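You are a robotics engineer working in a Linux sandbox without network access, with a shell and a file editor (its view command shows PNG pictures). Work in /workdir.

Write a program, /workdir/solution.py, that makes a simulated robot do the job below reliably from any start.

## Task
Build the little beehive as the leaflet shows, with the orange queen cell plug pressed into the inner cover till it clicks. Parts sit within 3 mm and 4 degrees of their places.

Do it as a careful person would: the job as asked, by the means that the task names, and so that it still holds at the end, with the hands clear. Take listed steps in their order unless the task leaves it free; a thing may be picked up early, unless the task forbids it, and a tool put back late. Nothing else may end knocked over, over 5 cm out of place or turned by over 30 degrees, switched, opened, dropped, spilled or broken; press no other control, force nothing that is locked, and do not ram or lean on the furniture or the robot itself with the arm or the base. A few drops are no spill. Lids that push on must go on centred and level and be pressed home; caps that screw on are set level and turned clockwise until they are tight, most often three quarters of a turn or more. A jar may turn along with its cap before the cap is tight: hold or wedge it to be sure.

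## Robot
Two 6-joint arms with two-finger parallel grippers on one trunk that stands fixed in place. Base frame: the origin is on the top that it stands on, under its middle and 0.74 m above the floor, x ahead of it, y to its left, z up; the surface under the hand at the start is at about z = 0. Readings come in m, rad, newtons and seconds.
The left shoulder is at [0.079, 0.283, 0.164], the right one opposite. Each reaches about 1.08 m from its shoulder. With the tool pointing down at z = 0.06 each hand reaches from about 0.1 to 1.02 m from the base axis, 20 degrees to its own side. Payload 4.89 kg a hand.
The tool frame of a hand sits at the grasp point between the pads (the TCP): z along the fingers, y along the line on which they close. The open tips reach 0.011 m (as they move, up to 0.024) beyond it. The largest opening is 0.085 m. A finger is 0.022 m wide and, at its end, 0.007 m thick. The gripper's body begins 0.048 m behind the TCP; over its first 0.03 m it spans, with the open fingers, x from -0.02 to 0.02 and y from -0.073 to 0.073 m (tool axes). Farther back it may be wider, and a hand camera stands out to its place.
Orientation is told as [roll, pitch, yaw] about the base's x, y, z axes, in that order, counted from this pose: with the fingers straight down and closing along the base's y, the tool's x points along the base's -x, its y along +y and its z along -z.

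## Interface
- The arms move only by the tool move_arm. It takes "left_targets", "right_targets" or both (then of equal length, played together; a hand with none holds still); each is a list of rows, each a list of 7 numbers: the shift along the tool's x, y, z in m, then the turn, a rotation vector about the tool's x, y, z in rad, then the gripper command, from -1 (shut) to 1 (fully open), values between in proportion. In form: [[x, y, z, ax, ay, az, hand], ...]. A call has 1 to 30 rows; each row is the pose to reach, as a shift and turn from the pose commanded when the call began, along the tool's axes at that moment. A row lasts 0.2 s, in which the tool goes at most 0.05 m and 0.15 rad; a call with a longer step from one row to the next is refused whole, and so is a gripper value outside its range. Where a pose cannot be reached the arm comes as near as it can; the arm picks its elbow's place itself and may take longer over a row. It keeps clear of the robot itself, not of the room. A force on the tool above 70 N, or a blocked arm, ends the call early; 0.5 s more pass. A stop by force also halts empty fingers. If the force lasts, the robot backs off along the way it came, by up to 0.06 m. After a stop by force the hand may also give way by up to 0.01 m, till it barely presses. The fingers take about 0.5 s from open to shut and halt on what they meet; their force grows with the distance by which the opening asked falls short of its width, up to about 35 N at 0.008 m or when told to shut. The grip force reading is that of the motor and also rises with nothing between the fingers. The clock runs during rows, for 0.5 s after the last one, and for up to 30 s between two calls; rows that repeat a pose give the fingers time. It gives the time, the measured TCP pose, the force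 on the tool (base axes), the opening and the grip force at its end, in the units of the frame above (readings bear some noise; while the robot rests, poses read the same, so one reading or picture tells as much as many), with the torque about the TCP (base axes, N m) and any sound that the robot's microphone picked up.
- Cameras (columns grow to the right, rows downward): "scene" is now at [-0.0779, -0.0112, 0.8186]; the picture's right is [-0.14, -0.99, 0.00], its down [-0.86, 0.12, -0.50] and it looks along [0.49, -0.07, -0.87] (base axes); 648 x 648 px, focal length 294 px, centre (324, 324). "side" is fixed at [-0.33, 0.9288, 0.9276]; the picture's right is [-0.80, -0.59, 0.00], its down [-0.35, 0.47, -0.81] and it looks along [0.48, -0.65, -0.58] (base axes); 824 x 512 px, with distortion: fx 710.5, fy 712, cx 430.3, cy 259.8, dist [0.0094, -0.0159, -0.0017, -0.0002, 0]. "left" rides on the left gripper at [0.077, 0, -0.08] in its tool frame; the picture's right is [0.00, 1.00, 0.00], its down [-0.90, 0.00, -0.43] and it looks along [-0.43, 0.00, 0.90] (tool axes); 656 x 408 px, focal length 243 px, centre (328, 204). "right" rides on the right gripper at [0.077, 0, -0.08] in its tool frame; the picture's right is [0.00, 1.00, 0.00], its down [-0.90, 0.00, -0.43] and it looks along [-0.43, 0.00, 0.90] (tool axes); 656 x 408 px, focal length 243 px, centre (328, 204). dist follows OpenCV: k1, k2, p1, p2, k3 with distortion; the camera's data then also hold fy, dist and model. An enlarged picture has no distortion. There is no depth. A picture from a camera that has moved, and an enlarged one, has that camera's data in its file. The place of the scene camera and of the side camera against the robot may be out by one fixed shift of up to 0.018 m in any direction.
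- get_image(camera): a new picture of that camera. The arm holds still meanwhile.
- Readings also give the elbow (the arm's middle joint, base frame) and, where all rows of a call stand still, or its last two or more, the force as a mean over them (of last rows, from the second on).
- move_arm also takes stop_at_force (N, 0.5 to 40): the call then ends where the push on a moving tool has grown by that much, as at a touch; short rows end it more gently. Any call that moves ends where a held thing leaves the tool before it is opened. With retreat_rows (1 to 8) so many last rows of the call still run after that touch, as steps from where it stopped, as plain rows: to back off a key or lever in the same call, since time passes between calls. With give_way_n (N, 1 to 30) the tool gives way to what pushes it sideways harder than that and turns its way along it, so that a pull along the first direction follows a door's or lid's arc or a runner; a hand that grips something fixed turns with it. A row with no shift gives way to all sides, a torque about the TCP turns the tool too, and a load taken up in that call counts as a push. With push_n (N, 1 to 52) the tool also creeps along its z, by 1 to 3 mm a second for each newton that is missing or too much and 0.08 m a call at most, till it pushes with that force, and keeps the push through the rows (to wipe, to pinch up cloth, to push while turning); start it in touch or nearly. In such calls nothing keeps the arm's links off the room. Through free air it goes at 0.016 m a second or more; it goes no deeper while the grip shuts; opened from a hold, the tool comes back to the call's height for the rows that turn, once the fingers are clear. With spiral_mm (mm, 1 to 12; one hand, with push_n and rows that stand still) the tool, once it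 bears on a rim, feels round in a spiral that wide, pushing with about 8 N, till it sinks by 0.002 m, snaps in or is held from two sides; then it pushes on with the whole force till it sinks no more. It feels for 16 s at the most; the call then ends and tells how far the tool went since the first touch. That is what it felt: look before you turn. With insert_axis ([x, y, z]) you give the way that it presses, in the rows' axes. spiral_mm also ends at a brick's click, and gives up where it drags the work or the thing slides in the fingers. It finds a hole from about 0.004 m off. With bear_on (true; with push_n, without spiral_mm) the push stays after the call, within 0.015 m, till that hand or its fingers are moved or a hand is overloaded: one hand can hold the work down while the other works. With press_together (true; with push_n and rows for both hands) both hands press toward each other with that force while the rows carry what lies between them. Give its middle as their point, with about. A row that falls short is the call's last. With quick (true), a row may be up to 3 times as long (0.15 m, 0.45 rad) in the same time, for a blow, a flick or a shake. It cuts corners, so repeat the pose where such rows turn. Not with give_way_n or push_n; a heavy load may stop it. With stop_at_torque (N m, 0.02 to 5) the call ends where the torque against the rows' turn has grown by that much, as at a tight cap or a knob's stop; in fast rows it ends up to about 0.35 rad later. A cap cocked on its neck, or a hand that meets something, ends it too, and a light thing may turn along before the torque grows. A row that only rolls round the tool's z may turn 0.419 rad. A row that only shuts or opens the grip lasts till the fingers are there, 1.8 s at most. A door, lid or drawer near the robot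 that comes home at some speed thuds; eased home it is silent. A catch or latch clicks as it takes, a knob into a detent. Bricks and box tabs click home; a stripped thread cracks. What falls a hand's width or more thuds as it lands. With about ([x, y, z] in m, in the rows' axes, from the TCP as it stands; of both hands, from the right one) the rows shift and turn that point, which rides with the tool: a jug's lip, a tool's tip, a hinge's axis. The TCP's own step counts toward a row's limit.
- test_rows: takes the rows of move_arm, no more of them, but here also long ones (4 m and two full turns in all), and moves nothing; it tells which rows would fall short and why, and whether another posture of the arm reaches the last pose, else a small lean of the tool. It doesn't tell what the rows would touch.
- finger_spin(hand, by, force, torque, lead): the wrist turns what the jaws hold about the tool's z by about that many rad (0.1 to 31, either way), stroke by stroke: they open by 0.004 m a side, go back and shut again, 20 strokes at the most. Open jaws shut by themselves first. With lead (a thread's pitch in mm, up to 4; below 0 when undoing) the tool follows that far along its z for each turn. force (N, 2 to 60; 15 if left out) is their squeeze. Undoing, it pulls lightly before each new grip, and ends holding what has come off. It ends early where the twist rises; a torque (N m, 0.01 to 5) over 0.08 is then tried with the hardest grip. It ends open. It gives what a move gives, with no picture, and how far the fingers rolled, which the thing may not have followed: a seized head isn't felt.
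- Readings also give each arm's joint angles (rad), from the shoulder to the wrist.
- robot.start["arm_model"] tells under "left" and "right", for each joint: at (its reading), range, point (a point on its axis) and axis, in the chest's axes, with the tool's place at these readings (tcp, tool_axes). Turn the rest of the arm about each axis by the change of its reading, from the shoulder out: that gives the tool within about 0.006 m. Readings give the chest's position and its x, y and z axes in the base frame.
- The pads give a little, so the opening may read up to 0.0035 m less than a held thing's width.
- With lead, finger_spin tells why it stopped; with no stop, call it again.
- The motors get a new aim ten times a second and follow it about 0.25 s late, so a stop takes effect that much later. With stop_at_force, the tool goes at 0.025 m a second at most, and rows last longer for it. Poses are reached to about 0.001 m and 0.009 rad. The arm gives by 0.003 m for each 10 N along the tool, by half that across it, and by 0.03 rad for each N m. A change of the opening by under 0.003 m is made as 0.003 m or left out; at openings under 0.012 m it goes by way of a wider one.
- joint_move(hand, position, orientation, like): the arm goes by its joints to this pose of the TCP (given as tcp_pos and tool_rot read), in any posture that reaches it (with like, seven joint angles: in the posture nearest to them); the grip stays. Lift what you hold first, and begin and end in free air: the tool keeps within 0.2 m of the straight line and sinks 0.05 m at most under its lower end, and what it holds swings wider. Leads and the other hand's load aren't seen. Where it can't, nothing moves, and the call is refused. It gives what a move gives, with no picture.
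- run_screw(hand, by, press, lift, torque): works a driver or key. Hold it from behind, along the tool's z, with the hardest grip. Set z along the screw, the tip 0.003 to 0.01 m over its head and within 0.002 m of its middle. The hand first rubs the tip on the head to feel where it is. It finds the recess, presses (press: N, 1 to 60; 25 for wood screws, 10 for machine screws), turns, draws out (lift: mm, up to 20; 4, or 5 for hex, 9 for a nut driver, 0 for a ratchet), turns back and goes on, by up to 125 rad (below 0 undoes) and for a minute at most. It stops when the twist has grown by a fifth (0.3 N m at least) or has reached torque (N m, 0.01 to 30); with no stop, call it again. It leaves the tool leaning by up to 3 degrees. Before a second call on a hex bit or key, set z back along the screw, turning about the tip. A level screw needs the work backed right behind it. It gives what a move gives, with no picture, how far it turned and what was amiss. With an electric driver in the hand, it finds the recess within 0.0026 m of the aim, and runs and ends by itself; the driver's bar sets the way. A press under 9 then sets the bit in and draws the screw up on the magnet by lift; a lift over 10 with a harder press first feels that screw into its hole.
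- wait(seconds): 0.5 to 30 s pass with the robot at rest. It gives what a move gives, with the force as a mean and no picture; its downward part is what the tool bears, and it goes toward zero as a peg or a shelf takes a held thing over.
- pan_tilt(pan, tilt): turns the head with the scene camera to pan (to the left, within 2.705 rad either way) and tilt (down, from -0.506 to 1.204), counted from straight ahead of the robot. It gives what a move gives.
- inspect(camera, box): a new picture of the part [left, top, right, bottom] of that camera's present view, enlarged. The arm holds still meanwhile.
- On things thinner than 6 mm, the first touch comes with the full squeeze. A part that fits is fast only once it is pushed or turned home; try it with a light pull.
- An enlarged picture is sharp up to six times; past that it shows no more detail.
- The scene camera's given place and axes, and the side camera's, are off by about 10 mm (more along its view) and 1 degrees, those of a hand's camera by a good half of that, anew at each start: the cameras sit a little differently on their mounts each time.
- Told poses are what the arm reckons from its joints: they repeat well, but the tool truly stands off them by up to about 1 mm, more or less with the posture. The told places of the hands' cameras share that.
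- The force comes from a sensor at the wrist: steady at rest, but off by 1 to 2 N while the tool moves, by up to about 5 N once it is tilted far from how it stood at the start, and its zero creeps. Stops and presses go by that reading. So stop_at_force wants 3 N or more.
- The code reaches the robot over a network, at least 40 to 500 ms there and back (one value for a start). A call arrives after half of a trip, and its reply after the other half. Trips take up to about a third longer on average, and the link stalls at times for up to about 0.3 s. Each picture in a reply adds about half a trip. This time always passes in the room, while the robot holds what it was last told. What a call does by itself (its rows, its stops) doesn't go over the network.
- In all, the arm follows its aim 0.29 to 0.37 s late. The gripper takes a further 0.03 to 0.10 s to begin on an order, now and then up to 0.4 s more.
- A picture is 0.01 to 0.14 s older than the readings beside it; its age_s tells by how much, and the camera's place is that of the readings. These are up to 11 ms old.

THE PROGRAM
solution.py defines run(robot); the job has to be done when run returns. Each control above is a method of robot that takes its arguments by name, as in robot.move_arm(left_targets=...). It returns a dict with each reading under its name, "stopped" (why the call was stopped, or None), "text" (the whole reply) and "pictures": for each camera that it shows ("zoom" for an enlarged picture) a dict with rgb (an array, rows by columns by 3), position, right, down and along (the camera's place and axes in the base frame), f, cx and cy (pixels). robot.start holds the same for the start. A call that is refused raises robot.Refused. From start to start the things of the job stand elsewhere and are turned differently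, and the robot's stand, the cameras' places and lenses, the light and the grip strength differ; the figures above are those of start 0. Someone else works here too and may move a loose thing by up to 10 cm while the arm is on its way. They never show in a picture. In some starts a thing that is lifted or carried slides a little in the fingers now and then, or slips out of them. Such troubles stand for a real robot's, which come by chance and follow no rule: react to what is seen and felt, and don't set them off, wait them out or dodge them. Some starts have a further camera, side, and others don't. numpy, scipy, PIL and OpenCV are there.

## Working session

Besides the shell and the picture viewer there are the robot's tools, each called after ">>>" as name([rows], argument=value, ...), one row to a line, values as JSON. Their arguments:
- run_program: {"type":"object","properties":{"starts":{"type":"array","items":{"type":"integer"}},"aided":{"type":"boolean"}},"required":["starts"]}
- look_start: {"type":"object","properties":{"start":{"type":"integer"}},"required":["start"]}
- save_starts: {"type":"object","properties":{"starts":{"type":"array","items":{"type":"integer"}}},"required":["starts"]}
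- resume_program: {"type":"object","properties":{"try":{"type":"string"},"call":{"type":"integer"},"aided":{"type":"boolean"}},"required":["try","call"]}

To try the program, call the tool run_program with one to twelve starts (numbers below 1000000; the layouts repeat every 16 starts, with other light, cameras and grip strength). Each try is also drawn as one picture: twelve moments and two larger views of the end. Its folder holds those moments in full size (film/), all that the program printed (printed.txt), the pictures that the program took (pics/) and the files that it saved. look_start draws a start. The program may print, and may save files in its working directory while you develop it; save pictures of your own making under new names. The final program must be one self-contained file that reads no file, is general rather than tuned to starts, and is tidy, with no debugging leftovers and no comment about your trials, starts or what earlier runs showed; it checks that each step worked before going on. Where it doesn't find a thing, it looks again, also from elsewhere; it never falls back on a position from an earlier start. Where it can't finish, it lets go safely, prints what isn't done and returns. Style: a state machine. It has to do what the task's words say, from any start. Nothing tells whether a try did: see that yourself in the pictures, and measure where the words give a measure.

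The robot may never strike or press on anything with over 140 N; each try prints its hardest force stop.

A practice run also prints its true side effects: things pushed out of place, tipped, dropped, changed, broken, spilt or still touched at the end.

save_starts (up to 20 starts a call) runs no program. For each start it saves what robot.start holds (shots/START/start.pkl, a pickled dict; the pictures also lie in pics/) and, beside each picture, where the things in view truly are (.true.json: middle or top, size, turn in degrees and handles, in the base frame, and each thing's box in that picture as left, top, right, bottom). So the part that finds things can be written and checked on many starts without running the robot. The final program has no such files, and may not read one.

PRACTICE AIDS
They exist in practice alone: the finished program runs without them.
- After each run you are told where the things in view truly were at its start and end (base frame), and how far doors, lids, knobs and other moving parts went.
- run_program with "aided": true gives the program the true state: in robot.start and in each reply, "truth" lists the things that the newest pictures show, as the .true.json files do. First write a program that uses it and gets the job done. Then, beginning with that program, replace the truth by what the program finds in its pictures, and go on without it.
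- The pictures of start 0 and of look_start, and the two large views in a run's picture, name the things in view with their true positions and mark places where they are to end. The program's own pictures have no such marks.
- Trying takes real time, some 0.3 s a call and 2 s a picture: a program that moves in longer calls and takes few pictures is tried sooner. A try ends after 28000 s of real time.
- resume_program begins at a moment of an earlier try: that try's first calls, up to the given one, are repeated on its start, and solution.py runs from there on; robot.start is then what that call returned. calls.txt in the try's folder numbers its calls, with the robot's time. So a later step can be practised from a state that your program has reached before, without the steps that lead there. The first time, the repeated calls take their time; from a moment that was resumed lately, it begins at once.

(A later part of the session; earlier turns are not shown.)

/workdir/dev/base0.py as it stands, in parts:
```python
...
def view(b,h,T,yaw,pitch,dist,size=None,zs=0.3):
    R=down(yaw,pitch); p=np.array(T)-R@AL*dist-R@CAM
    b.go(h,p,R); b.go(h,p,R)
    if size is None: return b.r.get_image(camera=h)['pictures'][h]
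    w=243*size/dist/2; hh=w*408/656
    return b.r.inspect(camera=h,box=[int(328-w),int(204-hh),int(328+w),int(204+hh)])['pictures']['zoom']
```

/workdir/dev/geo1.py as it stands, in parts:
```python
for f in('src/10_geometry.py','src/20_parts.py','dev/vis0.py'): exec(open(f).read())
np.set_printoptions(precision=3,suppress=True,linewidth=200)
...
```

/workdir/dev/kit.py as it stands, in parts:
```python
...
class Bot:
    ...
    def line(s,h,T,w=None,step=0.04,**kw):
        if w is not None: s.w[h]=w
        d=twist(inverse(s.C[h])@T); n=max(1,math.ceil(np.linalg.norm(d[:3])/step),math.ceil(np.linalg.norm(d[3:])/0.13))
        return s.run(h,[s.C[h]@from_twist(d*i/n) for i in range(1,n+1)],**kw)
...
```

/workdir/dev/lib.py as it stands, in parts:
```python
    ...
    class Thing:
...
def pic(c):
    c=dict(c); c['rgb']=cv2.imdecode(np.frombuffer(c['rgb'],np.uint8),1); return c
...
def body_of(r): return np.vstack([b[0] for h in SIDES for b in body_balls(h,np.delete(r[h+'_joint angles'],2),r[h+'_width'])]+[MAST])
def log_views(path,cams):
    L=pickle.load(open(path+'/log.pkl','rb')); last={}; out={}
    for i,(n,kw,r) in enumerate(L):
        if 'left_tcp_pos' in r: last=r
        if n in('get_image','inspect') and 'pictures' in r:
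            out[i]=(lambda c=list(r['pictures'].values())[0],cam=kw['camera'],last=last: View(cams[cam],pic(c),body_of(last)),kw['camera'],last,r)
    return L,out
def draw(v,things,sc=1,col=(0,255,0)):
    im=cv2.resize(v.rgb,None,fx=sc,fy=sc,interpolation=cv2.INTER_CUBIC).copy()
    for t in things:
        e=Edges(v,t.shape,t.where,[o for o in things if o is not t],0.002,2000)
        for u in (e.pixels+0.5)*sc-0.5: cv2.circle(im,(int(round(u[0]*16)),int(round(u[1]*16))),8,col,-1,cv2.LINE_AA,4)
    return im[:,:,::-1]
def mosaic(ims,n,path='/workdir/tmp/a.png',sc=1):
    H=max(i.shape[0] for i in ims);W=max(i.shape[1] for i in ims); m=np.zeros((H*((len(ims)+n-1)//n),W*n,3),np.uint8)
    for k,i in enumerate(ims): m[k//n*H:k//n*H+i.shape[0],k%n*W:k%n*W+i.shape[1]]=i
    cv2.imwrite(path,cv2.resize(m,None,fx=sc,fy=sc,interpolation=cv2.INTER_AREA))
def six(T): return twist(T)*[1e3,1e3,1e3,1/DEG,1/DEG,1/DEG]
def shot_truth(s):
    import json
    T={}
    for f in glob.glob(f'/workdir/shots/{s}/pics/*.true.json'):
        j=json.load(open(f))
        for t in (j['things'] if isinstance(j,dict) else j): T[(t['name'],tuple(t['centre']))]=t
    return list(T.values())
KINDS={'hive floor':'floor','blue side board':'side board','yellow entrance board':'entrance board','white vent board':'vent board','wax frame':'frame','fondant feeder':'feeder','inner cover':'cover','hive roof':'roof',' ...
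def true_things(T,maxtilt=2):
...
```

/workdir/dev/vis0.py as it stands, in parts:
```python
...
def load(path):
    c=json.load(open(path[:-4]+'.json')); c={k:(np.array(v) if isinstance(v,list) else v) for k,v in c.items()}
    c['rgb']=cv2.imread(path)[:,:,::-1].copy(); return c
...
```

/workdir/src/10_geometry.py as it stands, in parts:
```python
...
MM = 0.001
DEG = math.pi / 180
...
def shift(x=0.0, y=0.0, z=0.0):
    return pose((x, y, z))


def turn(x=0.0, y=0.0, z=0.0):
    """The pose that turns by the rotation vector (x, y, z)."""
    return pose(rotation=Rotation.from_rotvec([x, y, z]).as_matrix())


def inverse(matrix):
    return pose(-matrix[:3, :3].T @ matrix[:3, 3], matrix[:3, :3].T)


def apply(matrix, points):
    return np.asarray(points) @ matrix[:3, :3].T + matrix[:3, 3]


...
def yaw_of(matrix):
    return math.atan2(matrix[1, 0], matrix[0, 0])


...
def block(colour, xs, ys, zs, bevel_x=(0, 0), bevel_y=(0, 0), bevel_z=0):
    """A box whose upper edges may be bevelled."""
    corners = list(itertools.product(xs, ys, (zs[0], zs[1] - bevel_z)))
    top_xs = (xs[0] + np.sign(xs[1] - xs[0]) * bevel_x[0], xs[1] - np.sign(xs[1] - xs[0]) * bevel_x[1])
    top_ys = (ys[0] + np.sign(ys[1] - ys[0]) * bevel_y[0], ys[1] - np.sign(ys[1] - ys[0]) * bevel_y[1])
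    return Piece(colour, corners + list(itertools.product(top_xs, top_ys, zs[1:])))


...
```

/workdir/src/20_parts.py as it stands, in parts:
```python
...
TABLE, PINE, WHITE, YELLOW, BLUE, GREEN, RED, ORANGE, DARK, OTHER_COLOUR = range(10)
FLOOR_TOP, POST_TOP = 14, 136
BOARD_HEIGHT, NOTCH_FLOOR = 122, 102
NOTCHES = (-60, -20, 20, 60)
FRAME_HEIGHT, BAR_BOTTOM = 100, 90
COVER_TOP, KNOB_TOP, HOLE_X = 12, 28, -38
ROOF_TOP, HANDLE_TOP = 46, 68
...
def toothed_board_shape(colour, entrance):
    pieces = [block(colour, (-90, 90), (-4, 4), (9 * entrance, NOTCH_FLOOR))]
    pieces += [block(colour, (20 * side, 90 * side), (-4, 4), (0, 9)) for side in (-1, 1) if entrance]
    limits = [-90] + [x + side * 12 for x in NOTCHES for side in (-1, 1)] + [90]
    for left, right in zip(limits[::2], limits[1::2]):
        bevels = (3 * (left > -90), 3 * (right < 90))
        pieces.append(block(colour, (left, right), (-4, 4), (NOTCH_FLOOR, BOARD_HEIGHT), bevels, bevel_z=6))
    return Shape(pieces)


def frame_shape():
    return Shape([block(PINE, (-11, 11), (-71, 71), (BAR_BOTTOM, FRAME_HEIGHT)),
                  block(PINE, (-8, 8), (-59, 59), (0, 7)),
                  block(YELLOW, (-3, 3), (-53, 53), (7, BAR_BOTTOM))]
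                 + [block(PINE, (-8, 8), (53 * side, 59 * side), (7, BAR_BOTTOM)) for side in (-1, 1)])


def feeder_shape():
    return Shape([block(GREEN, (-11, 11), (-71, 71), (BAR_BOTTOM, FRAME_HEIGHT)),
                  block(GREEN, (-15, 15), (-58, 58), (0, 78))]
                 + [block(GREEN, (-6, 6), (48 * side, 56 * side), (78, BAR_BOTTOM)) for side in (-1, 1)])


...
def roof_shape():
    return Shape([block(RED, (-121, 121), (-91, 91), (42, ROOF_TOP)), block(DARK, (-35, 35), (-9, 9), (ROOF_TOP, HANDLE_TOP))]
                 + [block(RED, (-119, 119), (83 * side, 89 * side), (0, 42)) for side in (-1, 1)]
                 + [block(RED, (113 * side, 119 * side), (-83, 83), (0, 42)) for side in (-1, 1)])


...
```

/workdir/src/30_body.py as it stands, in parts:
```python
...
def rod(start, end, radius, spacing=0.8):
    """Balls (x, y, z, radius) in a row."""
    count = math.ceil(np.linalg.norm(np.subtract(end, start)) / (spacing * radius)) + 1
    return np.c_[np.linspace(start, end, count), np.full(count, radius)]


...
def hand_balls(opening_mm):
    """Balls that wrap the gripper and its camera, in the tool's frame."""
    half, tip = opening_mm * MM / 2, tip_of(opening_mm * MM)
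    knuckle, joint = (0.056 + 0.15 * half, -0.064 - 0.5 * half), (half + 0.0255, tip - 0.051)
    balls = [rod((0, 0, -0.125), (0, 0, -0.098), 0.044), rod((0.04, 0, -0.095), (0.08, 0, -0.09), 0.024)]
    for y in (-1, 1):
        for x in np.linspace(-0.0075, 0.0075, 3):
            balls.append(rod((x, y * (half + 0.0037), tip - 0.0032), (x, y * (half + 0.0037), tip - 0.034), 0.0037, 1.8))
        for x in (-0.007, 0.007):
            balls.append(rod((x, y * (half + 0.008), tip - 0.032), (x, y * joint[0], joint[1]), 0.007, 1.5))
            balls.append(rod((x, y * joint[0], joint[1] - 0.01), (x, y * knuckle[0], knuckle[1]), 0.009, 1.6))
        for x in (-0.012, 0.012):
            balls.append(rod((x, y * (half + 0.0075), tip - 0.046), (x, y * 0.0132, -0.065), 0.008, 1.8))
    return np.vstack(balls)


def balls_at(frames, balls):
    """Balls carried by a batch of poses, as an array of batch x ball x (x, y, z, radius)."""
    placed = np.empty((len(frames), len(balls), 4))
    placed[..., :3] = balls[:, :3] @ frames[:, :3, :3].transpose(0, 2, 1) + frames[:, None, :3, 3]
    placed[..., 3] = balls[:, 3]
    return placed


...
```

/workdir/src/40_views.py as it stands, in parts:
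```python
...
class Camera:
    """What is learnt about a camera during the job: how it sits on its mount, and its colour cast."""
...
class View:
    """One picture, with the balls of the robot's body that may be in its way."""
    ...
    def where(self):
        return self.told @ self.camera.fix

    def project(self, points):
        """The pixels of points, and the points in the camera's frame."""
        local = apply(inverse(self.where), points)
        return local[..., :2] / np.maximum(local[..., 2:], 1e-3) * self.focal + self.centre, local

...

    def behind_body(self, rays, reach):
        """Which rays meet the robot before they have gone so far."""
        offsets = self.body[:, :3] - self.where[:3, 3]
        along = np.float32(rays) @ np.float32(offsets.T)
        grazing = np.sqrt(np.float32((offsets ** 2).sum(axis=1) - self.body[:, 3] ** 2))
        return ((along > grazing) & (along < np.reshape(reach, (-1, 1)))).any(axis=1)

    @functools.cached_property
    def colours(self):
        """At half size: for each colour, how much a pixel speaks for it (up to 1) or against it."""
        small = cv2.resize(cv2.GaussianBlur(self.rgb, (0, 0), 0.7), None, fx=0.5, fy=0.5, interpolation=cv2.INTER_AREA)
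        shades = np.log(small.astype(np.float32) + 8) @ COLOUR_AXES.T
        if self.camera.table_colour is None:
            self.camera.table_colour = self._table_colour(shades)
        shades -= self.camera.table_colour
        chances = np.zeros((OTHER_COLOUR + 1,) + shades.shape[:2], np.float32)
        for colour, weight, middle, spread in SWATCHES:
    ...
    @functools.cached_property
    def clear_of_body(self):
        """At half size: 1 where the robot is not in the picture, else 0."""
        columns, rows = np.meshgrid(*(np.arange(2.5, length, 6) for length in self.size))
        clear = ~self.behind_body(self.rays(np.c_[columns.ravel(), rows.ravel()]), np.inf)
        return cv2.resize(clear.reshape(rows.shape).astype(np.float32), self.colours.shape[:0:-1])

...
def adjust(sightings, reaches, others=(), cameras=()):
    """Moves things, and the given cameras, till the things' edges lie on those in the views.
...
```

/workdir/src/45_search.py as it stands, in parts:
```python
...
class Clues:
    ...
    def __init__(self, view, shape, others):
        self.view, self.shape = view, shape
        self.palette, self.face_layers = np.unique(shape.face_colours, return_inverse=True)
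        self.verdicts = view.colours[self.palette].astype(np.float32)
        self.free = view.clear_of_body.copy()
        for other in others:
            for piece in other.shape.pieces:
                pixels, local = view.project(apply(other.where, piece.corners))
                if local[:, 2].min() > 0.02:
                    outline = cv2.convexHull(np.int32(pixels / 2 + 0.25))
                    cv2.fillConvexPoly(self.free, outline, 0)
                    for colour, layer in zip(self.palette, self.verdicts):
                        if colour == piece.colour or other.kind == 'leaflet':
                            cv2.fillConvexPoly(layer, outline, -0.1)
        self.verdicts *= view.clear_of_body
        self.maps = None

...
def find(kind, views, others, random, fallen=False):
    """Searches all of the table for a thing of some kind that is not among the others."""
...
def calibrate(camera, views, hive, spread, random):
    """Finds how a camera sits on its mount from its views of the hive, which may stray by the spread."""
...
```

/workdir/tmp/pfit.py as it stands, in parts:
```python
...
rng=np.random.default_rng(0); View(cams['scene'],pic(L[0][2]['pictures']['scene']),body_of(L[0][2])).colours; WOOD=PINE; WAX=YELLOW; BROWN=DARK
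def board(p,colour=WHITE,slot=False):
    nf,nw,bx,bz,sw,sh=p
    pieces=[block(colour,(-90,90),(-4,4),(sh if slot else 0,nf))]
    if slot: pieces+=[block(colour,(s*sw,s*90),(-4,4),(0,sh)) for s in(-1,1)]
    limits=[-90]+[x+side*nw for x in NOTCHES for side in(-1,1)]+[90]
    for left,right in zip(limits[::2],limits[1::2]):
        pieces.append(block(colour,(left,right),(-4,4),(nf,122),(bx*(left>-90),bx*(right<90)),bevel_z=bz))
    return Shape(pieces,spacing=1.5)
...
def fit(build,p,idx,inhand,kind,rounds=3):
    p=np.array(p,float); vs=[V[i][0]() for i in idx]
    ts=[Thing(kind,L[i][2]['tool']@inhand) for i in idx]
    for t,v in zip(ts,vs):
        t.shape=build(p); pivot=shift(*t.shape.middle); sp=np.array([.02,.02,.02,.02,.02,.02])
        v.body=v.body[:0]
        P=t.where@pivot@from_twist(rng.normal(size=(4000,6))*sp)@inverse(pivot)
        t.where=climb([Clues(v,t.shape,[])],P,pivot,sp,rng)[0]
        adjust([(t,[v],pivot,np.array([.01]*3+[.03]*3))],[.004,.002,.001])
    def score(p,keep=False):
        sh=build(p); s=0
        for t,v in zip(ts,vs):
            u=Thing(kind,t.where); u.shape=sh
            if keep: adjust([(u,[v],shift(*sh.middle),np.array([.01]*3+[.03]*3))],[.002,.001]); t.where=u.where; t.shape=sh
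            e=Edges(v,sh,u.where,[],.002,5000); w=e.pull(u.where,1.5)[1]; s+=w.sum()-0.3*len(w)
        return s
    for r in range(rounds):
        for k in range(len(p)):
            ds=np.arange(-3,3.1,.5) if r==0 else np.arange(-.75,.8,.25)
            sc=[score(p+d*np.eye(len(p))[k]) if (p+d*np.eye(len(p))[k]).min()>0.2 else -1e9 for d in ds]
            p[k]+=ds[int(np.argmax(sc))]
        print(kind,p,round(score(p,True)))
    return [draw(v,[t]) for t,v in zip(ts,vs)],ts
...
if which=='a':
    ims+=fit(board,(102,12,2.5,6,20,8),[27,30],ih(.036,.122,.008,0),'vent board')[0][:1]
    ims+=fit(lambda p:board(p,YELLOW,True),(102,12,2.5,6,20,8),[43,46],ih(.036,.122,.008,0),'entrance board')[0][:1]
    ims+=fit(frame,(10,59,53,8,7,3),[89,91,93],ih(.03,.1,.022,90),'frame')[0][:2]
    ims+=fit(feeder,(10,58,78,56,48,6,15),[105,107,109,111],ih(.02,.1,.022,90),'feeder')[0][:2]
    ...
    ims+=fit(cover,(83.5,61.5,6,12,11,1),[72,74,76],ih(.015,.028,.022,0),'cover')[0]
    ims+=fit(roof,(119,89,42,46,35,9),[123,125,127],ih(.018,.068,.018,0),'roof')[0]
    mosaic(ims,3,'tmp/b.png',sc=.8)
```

View /workdir/tmp/a.png

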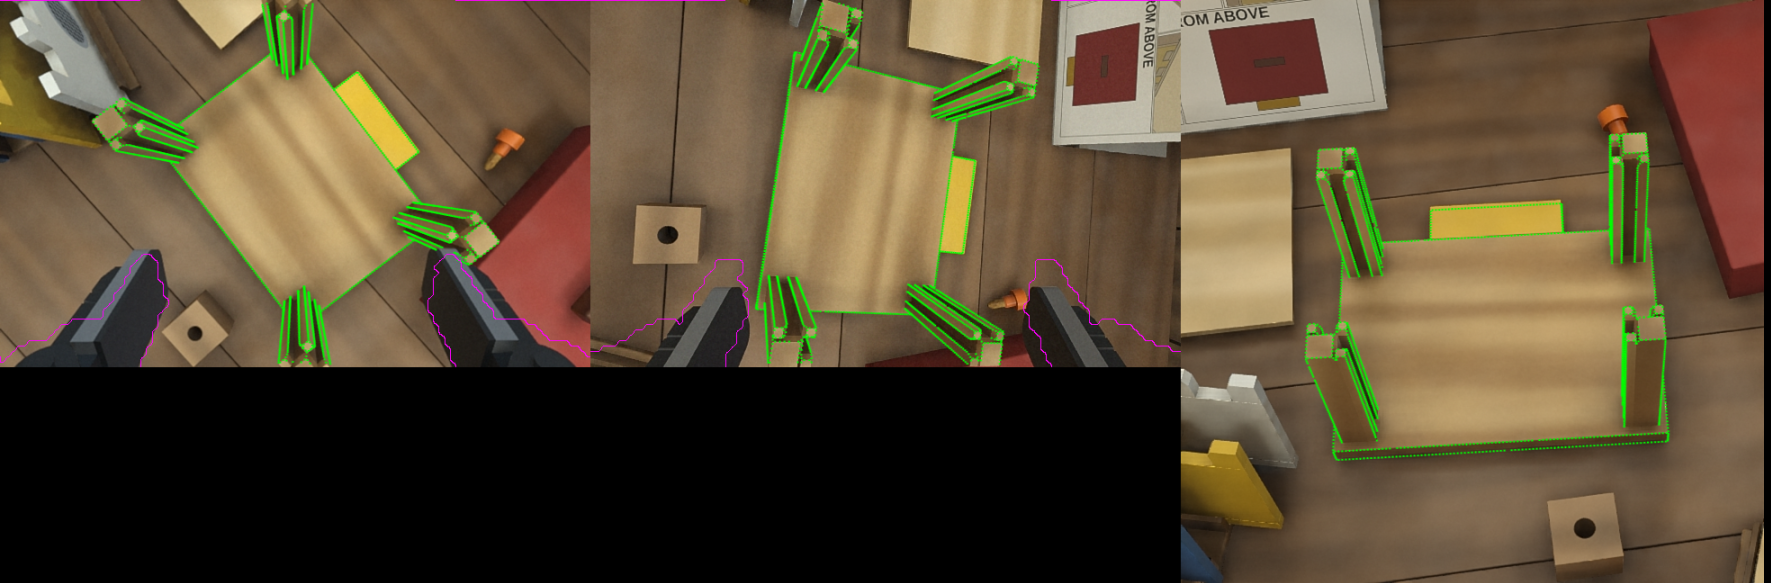

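```bash
cd /workdir; python3 - <<'E'
s=open('src/40_views.py').read()
s=s.replace('''    @functools.cached_property
    def clear_of_body(self):''','''    def clear_of_body(self):''').replace("np.arange(2.5, length, 6)","np.arange(3.5, length, 8)")
open('src/40_views.py','w').write(s)
s=open('src/45_search.py').read()
s=s.replace("        self.free = view.clear_of_body.copy()\n","        clear = view.clear_of_body()\n        self.free = clear.copy()\n").replace("self.verdicts *= view.clear_of_body","self.verdicts *= clear")
open('src/45_search.py','w').write(s)
E
cat > tmp/grip.py <<'E'
exec(open('dev/lib.py').read())
cams={n:Camera(n) for n in('left','right','scene')}; rng=np.random.default_rng(0)
L,V=log_views('runs/010_start3',cams)
v0=View(cams['scene'],pic(L[0][2]['pictures']['scene']),body_of(L[0][2])); v0.colours
v=V[3][0](); t=Thing('floor',shift(0.425,-0.006)@turn(z=-90*DEG)@shift(y=0.015))
print(calibrate(cams['scene'],[v],t,np.full(6,1e-5),rng),six(cams['scene'].fix))
th=true_things(L[3][2]['truth'])
adjust([(x,[v,v0],np.eye(4),np.array([3e-4]*3+[1e-4,1e-4,.01])) for x in th if x.kind!='leaflet'],[.005,.003,.002],cameras=[cams['scene']]); print(six(cams['scene'].fix))
pickle.dump(cams['scene'].fix,open('tmp/fix10.pkl','wb'))
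ims=[]
for i,w in((6,85),(8,85),(11,35),(13,35),(16,0),(18,0)):
    v=V[i][0](); T=L[i][2]['tool']; print(i,V[i][2]['left_width'])
    # rectify on the tool's plane
    ax=1 if i in(6,11,16) else 0
    a,b=np.meshgrid(np.arange(-110,110,.4),np.arange(-150,40,.4)); P=np.zeros(a.shape+(3,)); P[...,ax]=a*MM; P[...,2]=b*MM
    u=v.project(apply(T,P))[0]; im=cv2.remap(v.rgb,u.astype(np.float32),None,1); im=(255*(im/255)**.7).astype(np.uint8)[...,::-1].copy()
    for x,y,z,r in hand_balls(w): cv2.circle(im,(int(((x,y)[ax]/MM+110)/.4),int((z/MM+150)/.4)),int(r/MM/.4),(0,255,0),1)
    for k in range(-100,101,20): cv2.line(im,(int((k+110)/.4),0),(int((k+110)/.4),8),(0,255,255))
    for k in range(-140,41,20): cv2.line(im,(0,int((k+150)/.4)),(8,int((k+150)/.4)),(0,255,255))
    ims.append(im)
mosaic(ims[::2]+ims[1::2],3)
E
python3 tmp/grip.py
```

```text
1 [-10.43  10.26   9.11  -0.77  -0.54  -1.04]
[-16.71  12.71  15.33  -0.58  -0.19  -0.61]
6 0.0851
8 0.0851
11 0.0851
13 0.0851
16 0.0851
18 0.0851
```

View /workdir/tmp/a.png

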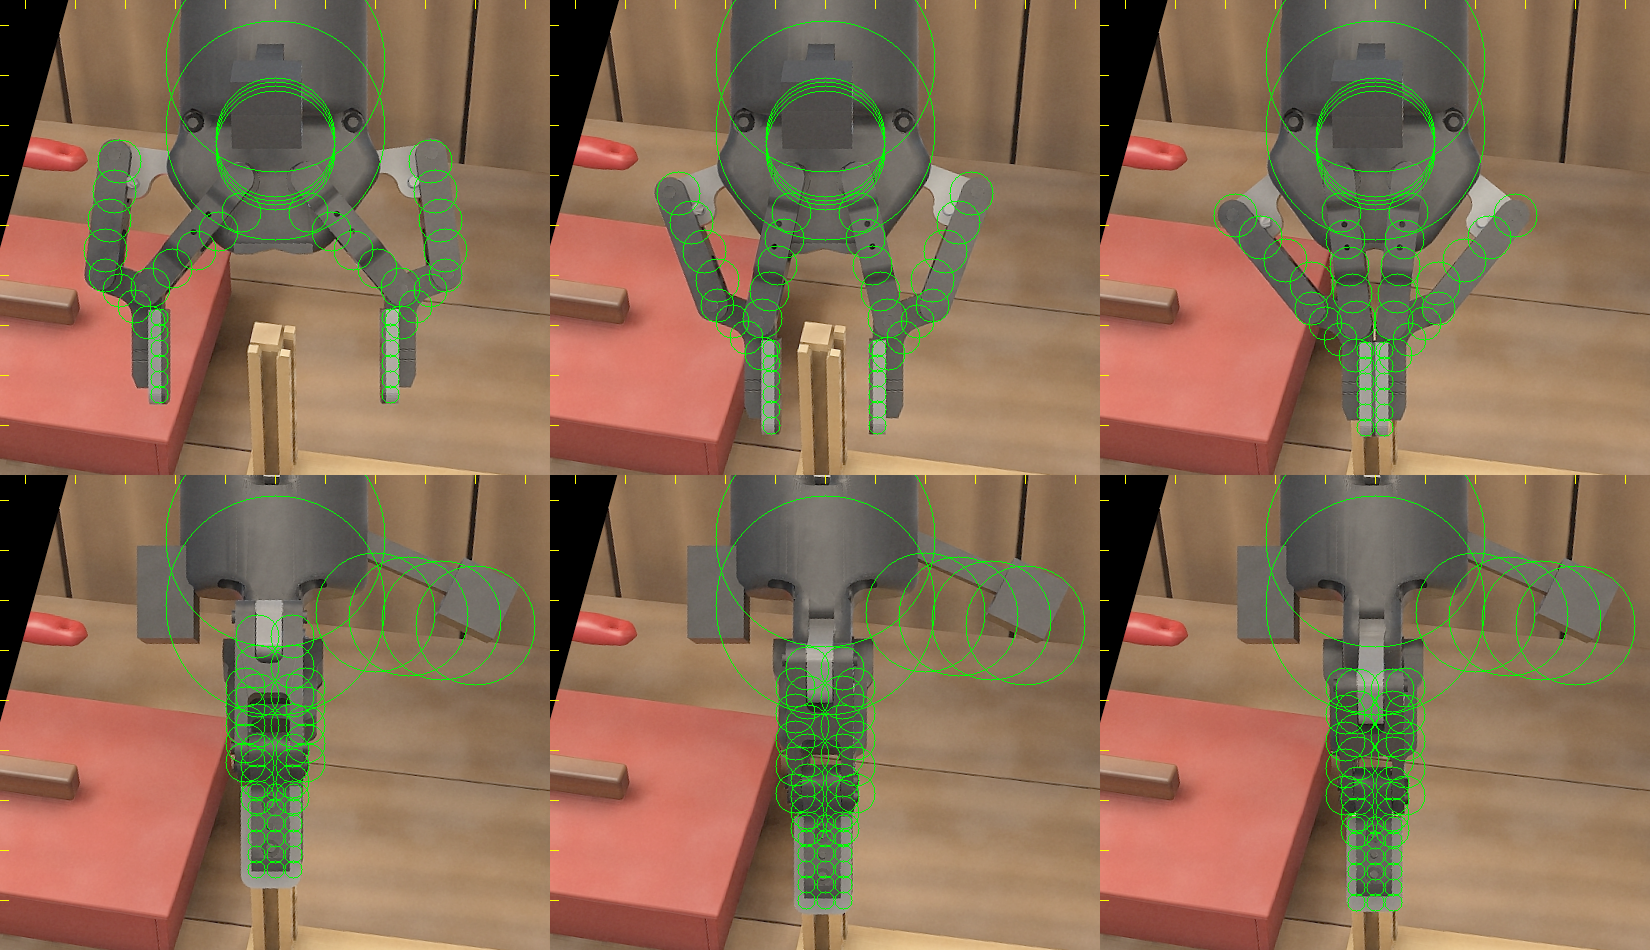

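```bash
cd /workdir; python3 - <<'E'
s=open('src/30_body.py').read()
a=s.index("    balls = [rod((0, 0, -0.125)"); b=s.index("    return np.vstack(balls)")
s=s[:a]+'''    balls = [rod((0, 0, -0.13), (0, 0, -0.1), 0.042), rod((-0.043, 0, -0.112), (-0.043, 0, -0.096), 0.019),
             rod((0.045, 0, -0.114), (0.081, 0, -0.098), 0.02)]
    for y in (-1, 1):
        balls.append(rod((0, y * (half + 0.007), tip - 0.012), (0, y * (half + 0.007), tip - 0.028), 0.0066, 1.3))
        balls.append(rod((-0.007, y * 0.009, -0.059), (0.007, y * 0.009, -0.059), 0.011, 1.5))
        for x in np.linspace(-0.0075, 0.0075, 3):
            balls.append(rod((x, y * (half + 0.0037), tip - 0.0032), (x, y * (half + 0.0037), tip - 0.034), 0.0037, 1.8))
        for x in (-0.007, 0.007):
            balls.append(rod((x, y * (half + 0.009), tip - 0.037), (x, y * joint[0], joint[1]), 0.007, 1.5))
            balls.append(rod((x, y * joint[0], joint[1] - 0.01), (x, y * knuckle[0], knuckle[1]), 0.009, 1.6))
        for x in (-0.012, 0.012):
            balls.append(rod((x, y * (half + 0.0075), tip - 0.046), (x, y * 0.0132, -0.065), 0.008, 1.8))
'''+s[b:]
open('src/30_body.py','w').write(s)
s=open('tmp/pfit.py').read()
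s=s.replace("def board(","cams['scene'].fix=pickle.load(open('tmp/fix10.pkl','rb'))\ndef board(",1)
s=s.replace("t.shape=build(p); pivot=shift(*t.shape.middle); sp=np.array([.02,.02,.02,.02,.02,.02])","t.shape=build(p); pivot=inverse(inhand); sp=np.array([.006,.002,.008,.02,.06,.02 if kind!='cover' else .3])")
s=s.replace("        v.body=v.body[:0]\n","        v.body=balls_at(t.where[None]@pivot,hand_balls(20))[0]\n").replace("np.array([.01]*3+[.03]*3))],[.004,.002,.001])","sp)],[.006,.004,.002,.001])")
s=s.replace("adjust([(u,[v],shift(*sh.middle),np.array([.01]*3+[.03]*3))]","adjust([(u,[v],inverse(inhand),np.array([.002,.0005,.002,.01,.02,.02]))]")
s=s.replace("(102,12,2.5,6,20,8)","(101,12,2.5,6,20,10)").replace("(10,59,53,8,7,3)","(11,59,53,8,7,3)").replace("(119,89,42,46,35,9)","(119,89,40,46,35,9)")
s=s.replace("    def score","    print(kind,[six(inverse(L[i][2]['tool']@inhand)@t.where).round(1) for i,t in zip(idx,ts)])\n    def score")
open('tmp/pfit.py','w').write(s)
E
export OMP_NUM_THREADS=1; (python3 tmp/pfit.py a > tmp/fa.txt 2>&1 & python3 tmp/pfit.py b > tmp/fb.txt 2>&1; wait); cat tmp/fa.txt tmp/fb.txt; python3 -c "
import cv2,numpy as np
cv2.imwrite('tmp/a.png',cv2.resize(np.vstack([cv2.imread('tmp/a.png'),cv2.imread('tmp/b.png')]),None,fx=.8,fy=.8,interpolation=3))"
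```

```text
vent board [array([ 0.7, -6.2,  0.1, -3.9, -0. , -3.9]), array([-0.3,  3.6,  0.1,  4. , -0. ,  1.4])]
vent board [100.   12.    2.5   5.5  17.    7. ] 377
vent board [100.25  12.     2.5    5.5   16.25   6.25] 394
vent board [100.25  12.     2.5    5.5   15.5    5.5 ] 398
entrance board [array([-0.3,  7.9,  0.1,  2.5,  0.3,  1. ]), array([ 0.4,  2. ,  0.4,  3.7, -0. , -1.8])]
entrance board [100.5  11.5   3.    6.5  21.5  10. ] 356
entrance board [100.5   11.5    3.25   6.    21.5    9.75] 365
entrance board [100.5   11.5    3.25   6.25  21.5    9.75] 376
frame [array([ 2.4,  2.2,  0.2,  0.2, -0.7,  4.3]), array([ 5.2, -5.3,  0.5, -0.1,  0.4, -2.6]), array([ -3.2, -21.4,   5.1,  -4.8,   1.1,  -0.7])]
frame [11.  59.  53.   8.   7.5  0.5] 567
frame [11.75 59.   53.    8.    7.5   0.25] 586
frame [11.75 59.   53.    8.    7.5   0.25] 593
feeder [array([ 8. ,  2.9,  0.8,  0.2, -2.1,  5.6]), array([ 1.9, -3.1, -0.3,  0.6,  2.3, -2.9]), array([-3.5, 14.9,  2.7, 13.3,  0.2, -3.2]), array([ 4.6, -0.8, -1.8, -1.6, -0.6, -3.6])]
feeder [10.5 58.  79.  58.5 50.5  9.  15. ] 455
feeder [11.25 58.   79.   58.5  50.5   9.   15.  ] 442
feeder [11.25 58.   79.   58.5  50.75  9.   15.  ] 472
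cover [array([ 18.7,  -1.4,   4.3,   0.1,  -1.9, -23.4]), array([-10.9,   4.9,   5.4,   1.5,  -0.5,  12.3]), array([ 3. ,  3.5,  0.4, -4.3, -4.7, 15.3])]
cover [86.5 62.   6.  12.  11.   1. ] 579
cover [87.   62.25  6.   12.   11.    1.  ] 601
cover [87.   62.25  6.   12.   11.    1.  ] 604
roof [array([-8.1,  1.7,  0.1, -1.3,  0.2, -1.6]), array([24.9, -3.5,  7.4, -0.1, -4.3,  0.3]), array([21.1,  4.6, 17.2,  1.1,  1.9, -2.8])]
roof [119.   89.   41.   45.   38.   11.5] 607
roof [119.    89.75  41.    45.    38.    11.5 ] 633
roof [119.    89.75  41.    45.    38.75  11.5 ] 587
```

View /workdir/tmp/a.png

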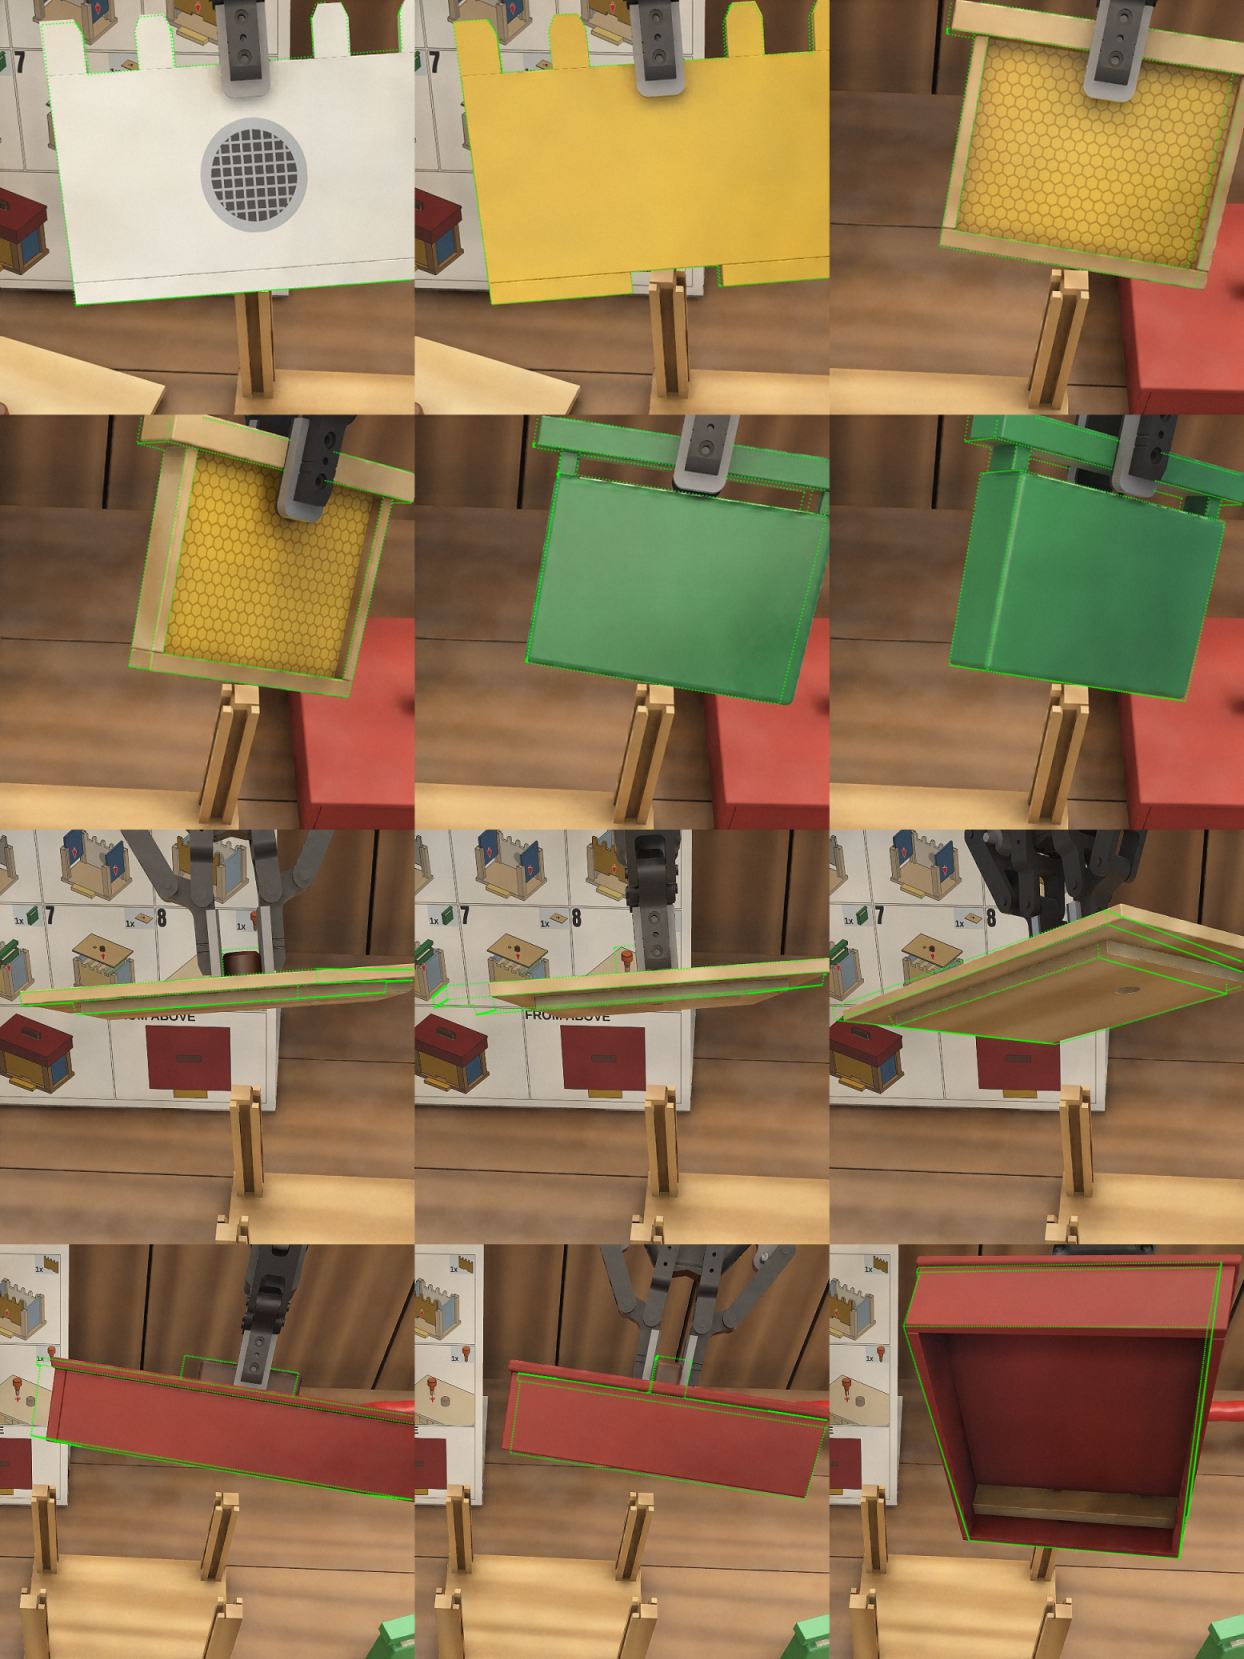

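```bash
cd /workdir; python3 - <<'E'
s=open('src/20_parts.py').read()
s=s.replace("122, 102","122, 100").replace("BAR_BOTTOM = 100, 90","BAR_BOTTOM = 100, 88")
s=s.replace("(9 * entrance,","(10 * entrance,").replace("(20 * side, 90 * side), (-4, 4), (0, 9)","(21 * side, 90 * side), (-4, 4), (0, 10)")
s=s.replace("(-59, 59), (0, 7))","(-59, 59), (0, 8))").replace("block(YELLOW, (-3, 3), (-53, 53), (7, BAR_BOTTOM))","block(YELLOW, (-2, 2), (-53, 53), (8, BAR_BOTTOM))").replace("(53 * side, 59 * side), (7, BAR","(53 * side, 59 * side), (8, BAR")
s=s.replace("(48 * side, 56 * side)","(49 * side, 57 * side)").replace("(42, ROOF_TOP)","(40, ROOF_TOP)").replace("(0, 42))","(0, 40))")
open('src/20_parts.py','w').write(s)
E
cat >> dev/lib.py <<'E'
def against_truth(t,T):
    """errors (mm of middle, deg of yaw or tilt) against the nearest true thing of that kind"""
    C=[x for x in T if KINDS.get(x['name'])==t.kind]
    if not C: return None
    m=t.middle if t.kind!='leaflet' else apply(t.where,[0,0,.1325])
    if t.kind=='plug': m=apply(t.where,[0,0,.021])
    x=min(C,key=lambda x:np.linalg.norm(np.array(x['centre'])-m)); e=(m-x['centre'])/MM
    tilt=math.acos(np.clip(t.where[2,2],-1,1))/DEG; per=360 if t.kind in('floor','cover') else 90 if t.kind=='cell block' else 180
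    dy=(yaw_of(t.where)/DEG-x['yaw']+per/2)%per-per/2 if x['tilt']<20 else 0
    return np.r_[e,dy,tilt-x['tilt']]
E
cat > tmp/t2.py <<'E'
exec(open('dev/lib.py').read())
F=pickle.load(open('tmp/shotfits.pkl','rb')); rng=np.random.default_rng(0); ims=[]
for s in map(int,sys.argv[1:]):
    d=pickle.load(open(f'shots/{s}/start.pkl','rb')); T=shot_truth(s); vs=[]
    for n in('scene','left','right'):
        c=Camera(n); c.fix=F[s,n][0]; vs.append(View(c,d['pictures'][n],body_of(d)))
    things=[]
    for k in('leaflet','floor','roof','feeder','side board','side board','entrance board','vent board','cover','frame','frame','frame','plug','cell block'):
        t0=time.time(); t,a=find(k,vs,things,rng)
        if t is None: print(k,'none'); continue
        things.append(t); print(s,f'{k:15s}',np.round([a.edges,a.colours,a.shown,a.score*1e3],2),against_truth(t,T),round(time.time()-t0,1))
    ims.append(draw(vs[0],things,2)[300:1000,150:1150])
mosaic(ims,2,sc=.8)
E
OMP_NUM_THREADS=1 python3 tmp/t2.py 0 5 9 13
```

```text
0 leaflet         [  0.79   0.76   2.69 226.6 ] [ 0.75  2.55 -0.52 -0.47  0.01] 0.7
0 floor           [  0.81   0.86   8.31 152.59] [ 0.31  0.35 -0.01  0.44  0.  ] 0.7
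0 roof            [  0.85   0.93   4.77 127.72] [-0.07 -0.68 -0.53 -0.46  0.24] 0.9
0 feeder          [ 0.86  0.76  2.18 14.57] [ 0.18  0.09 -1.3   0.06  0.41] 0.5
0 side board      [ 0.6   0.76  1.46 10.77] [-18.42  10.63  -1.1    0.93  22.41] 0.5
0 side board      [0.38 0.35 2.05 3.09] [270.15 505.67  -5.56  -0.23   6.03] 0.5
0 entrance board  [ 0.82  0.87  1.72 15.92] [ 3.73  2.02 -2.52  0.06  2.05] 0.7
0 vent board      [ 0.54  0.65  3.26 16.  ] [ 391.   -158.03   -9.31  -71.2     7.25] 0.6
0 cover           [  0.92   0.94   4.02 110.72] [-0.24  0.09  0.03  0.5   0.06] 0.7
0 frame           [ 0.9   0.89  1.6  11.33] [-0.48 -9.76 -3.86  0.29 10.24] 0.6
0 frame           [ 0.94  0.91  1.28 10.06] [ 9.36 -9.57  0.24 -0.19 12.42] 0.7
0 frame           [ 0.96  0.97  1.3  10.61] [  7.21 -17.42 -12.17  -0.33  15.74] 0.6
0 plug            [0.64 0.4  4.23 2.12] [10.07  5.46 16.33  0.   97.83] 0.6
0 cell block      [ 0.39 -0.01  3.82  0.74] [477.96 752.07   0.13 -38.69   0.02] 0.6
5 leaflet         [  0.82   0.73   2.32 213.02] [ 1.45  1.55 -0.52 -0.34  0.01] 0.8
5 floor           [  0.82   0.84   9.12 164.33] [ 0.25  0.15  0.01 -0.2   0.01] 0.6
5 roof            [  0.86   0.94   4.85 132.44] [-0.04 -0.1   0.29 -0.05  0.24] 0.5
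5 feeder          [ 0.87  0.84  2.26 20.05] [ 0.51 -0.11 -0.52  1.21  0.72] 0.5
5 side board      [ 0.79  0.95  1.3  15.18] [13.13  6.34  3.56  0.38 13.49] 0.5
5 side board      [ 0.57 -0.11  1.72  3.55] [ 569.36 -200.16   -6.77   69.41    9.67] 0.5
5 entrance board  [ 0.88  0.85  1.65 16.62] [ 0.83  1.33 -1.08  0.05  0.72] 0.5
5 vent board      [0.58 0.7  1.75 9.42] [ 449.02 -236.1   -18.17   70.18   11.05] 0.6
5 cover           [ 0.89  0.9   3.82 98.76] [-0.16  0.25  0.12 -0.39  0.91] 0.8
5 frame           [ 0.78  0.85  2.03 13.7 ] [-0.57 -0.68 -0.28  0.16  0.91] 0.6
5 frame           [0.94 0.94 1.01 8.58] [ 13.55 -20.49 -19.55  -0.63  18.98] 0.5
5 frame           [ 0.82  0.91  1.71 10.8 ] [ 10.36 -21.79 -14.23  -0.63  18.33] 0.5
5 plug            [0.75 0.69 1.46 0.99] [-8.93 -3.7  11.71  0.   95.72] 0.5
5 cell block      [0.45 0.24 3.81 1.28] None 0.6
9 leaflet         [  0.8    0.67   1.93 160.3 ] [ 2.75  4.84 -0.54  0.08  0.01] 0.7
9 floor           [  0.76   0.84  10.31 173.51] [-0.26  1.   -0.01 -0.57  0.02] 0.6
9 roof            [  0.88   0.92   4.41 115.4 ] [ 0.27 -0.4  -0.12 -0.11  0.12] 0.7
9 feeder          [0.89 0.86 0.99 9.73] [ 1.48 -1.11 -2.58 -0.08  1.34] 0.5
9 side board      [ 0.83  0.93  1.31 16.02] [11.12  5.92 24.02 -0.41 19.42] 0.4
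9 side board      [0.61 0.55 0.93 3.88] [ 348.69 -778.27   -2.09    5.16   15.41] 0.5
9 entrance board  [ 0.86  0.75  2.61 23.7 ] [-0.31 -0.19  0.26 -0.36  0.48] 0.7
9 vent board      [ 0.51  0.63  3.24 14.91] [ 395.56 -159.34   -4.97   63.75    8.7 ] 0.7
9 cover           [ 0.9   0.91  3.77 94.91] [-0.34 -0.24  0.23  0.45  0.2 ] 0.8
9 frame           [0.75 0.57 1.93 9.9 ] [  2.06  36.42  35.38   0.   -89.74] 0.6
9 frame           [ 0.56  0.67  2.17 12.7 ] [ -3.46  -9.44  11.15   0.   -54.31] 0.6
9 frame           [ 0.67 -0.21  3.96 11.38] [ 480.01 -150.24   27.04    0.    -12.57] 0.7
9 plug            [0.84 0.33 1.49 1.03] [ 11.07   1.85  11.93   0.   102.97] 0.5
9 cell block      [ 0.4  -0.01  3.59  0.74] [467.47 743.47   0.12 -42.22   0.04] 0.6
13 leaflet         [  0.81   0.7    1.49 121.97] [ 2.48 -1.61 -0.5   0.05  0.  ] 0.9
13 floor           [  0.76   0.86   7.6  126.83] [-0.06 -0.   -0.04  0.32  0.01] 0.6
13 roof            [ 0.86  0.93  3.75 83.41] [ 0.06 -0.42 -0.2   0.44  0.31] 0.7
feeder none
13 side board      [ 0.79  0.95  2.77 20.49] [ 0.35 -1.    1.76 -0.13 -0.25] 0.5
13 side board      [ 0.92  0.93  1.33 12.55] [-1.3  -2.87 12.16  0.58 -1.35] 0.7
13 entrance board  [ 0.9   0.84  3.46 31.53] [ 0.73 -0.71  0.86 -0.24  0.26] 0.6
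13 vent board      [ 0.68  0.63  3.36 18.91] [10.29  5.21 -1.85  0.59 10.21] 0.6
13 cover           [ 0.88  0.93  2.77 69.62] [0.44 0.03 0.14 0.21 0.24] 0.8
13 frame           [ 0.85  0.83  1.53 10.31] [  4.16 -11.62  -8.35  -0.22  11.63] 0.6
13 frame           [ 0.85  0.83  1.58 10.38] [ 18.21 -15.44  -1.08  -0.13  20.13] 0.5
13 frame           [0.8  0.86 1.45 9.19] [ 19.84 -12.14   1.71  -0.98  19.8 ] 0.5
plug none
13 cell block      [0.58 0.22 2.16 1.28] [180.15 752.91   0.11   0.16   0.  ] 0.5
```

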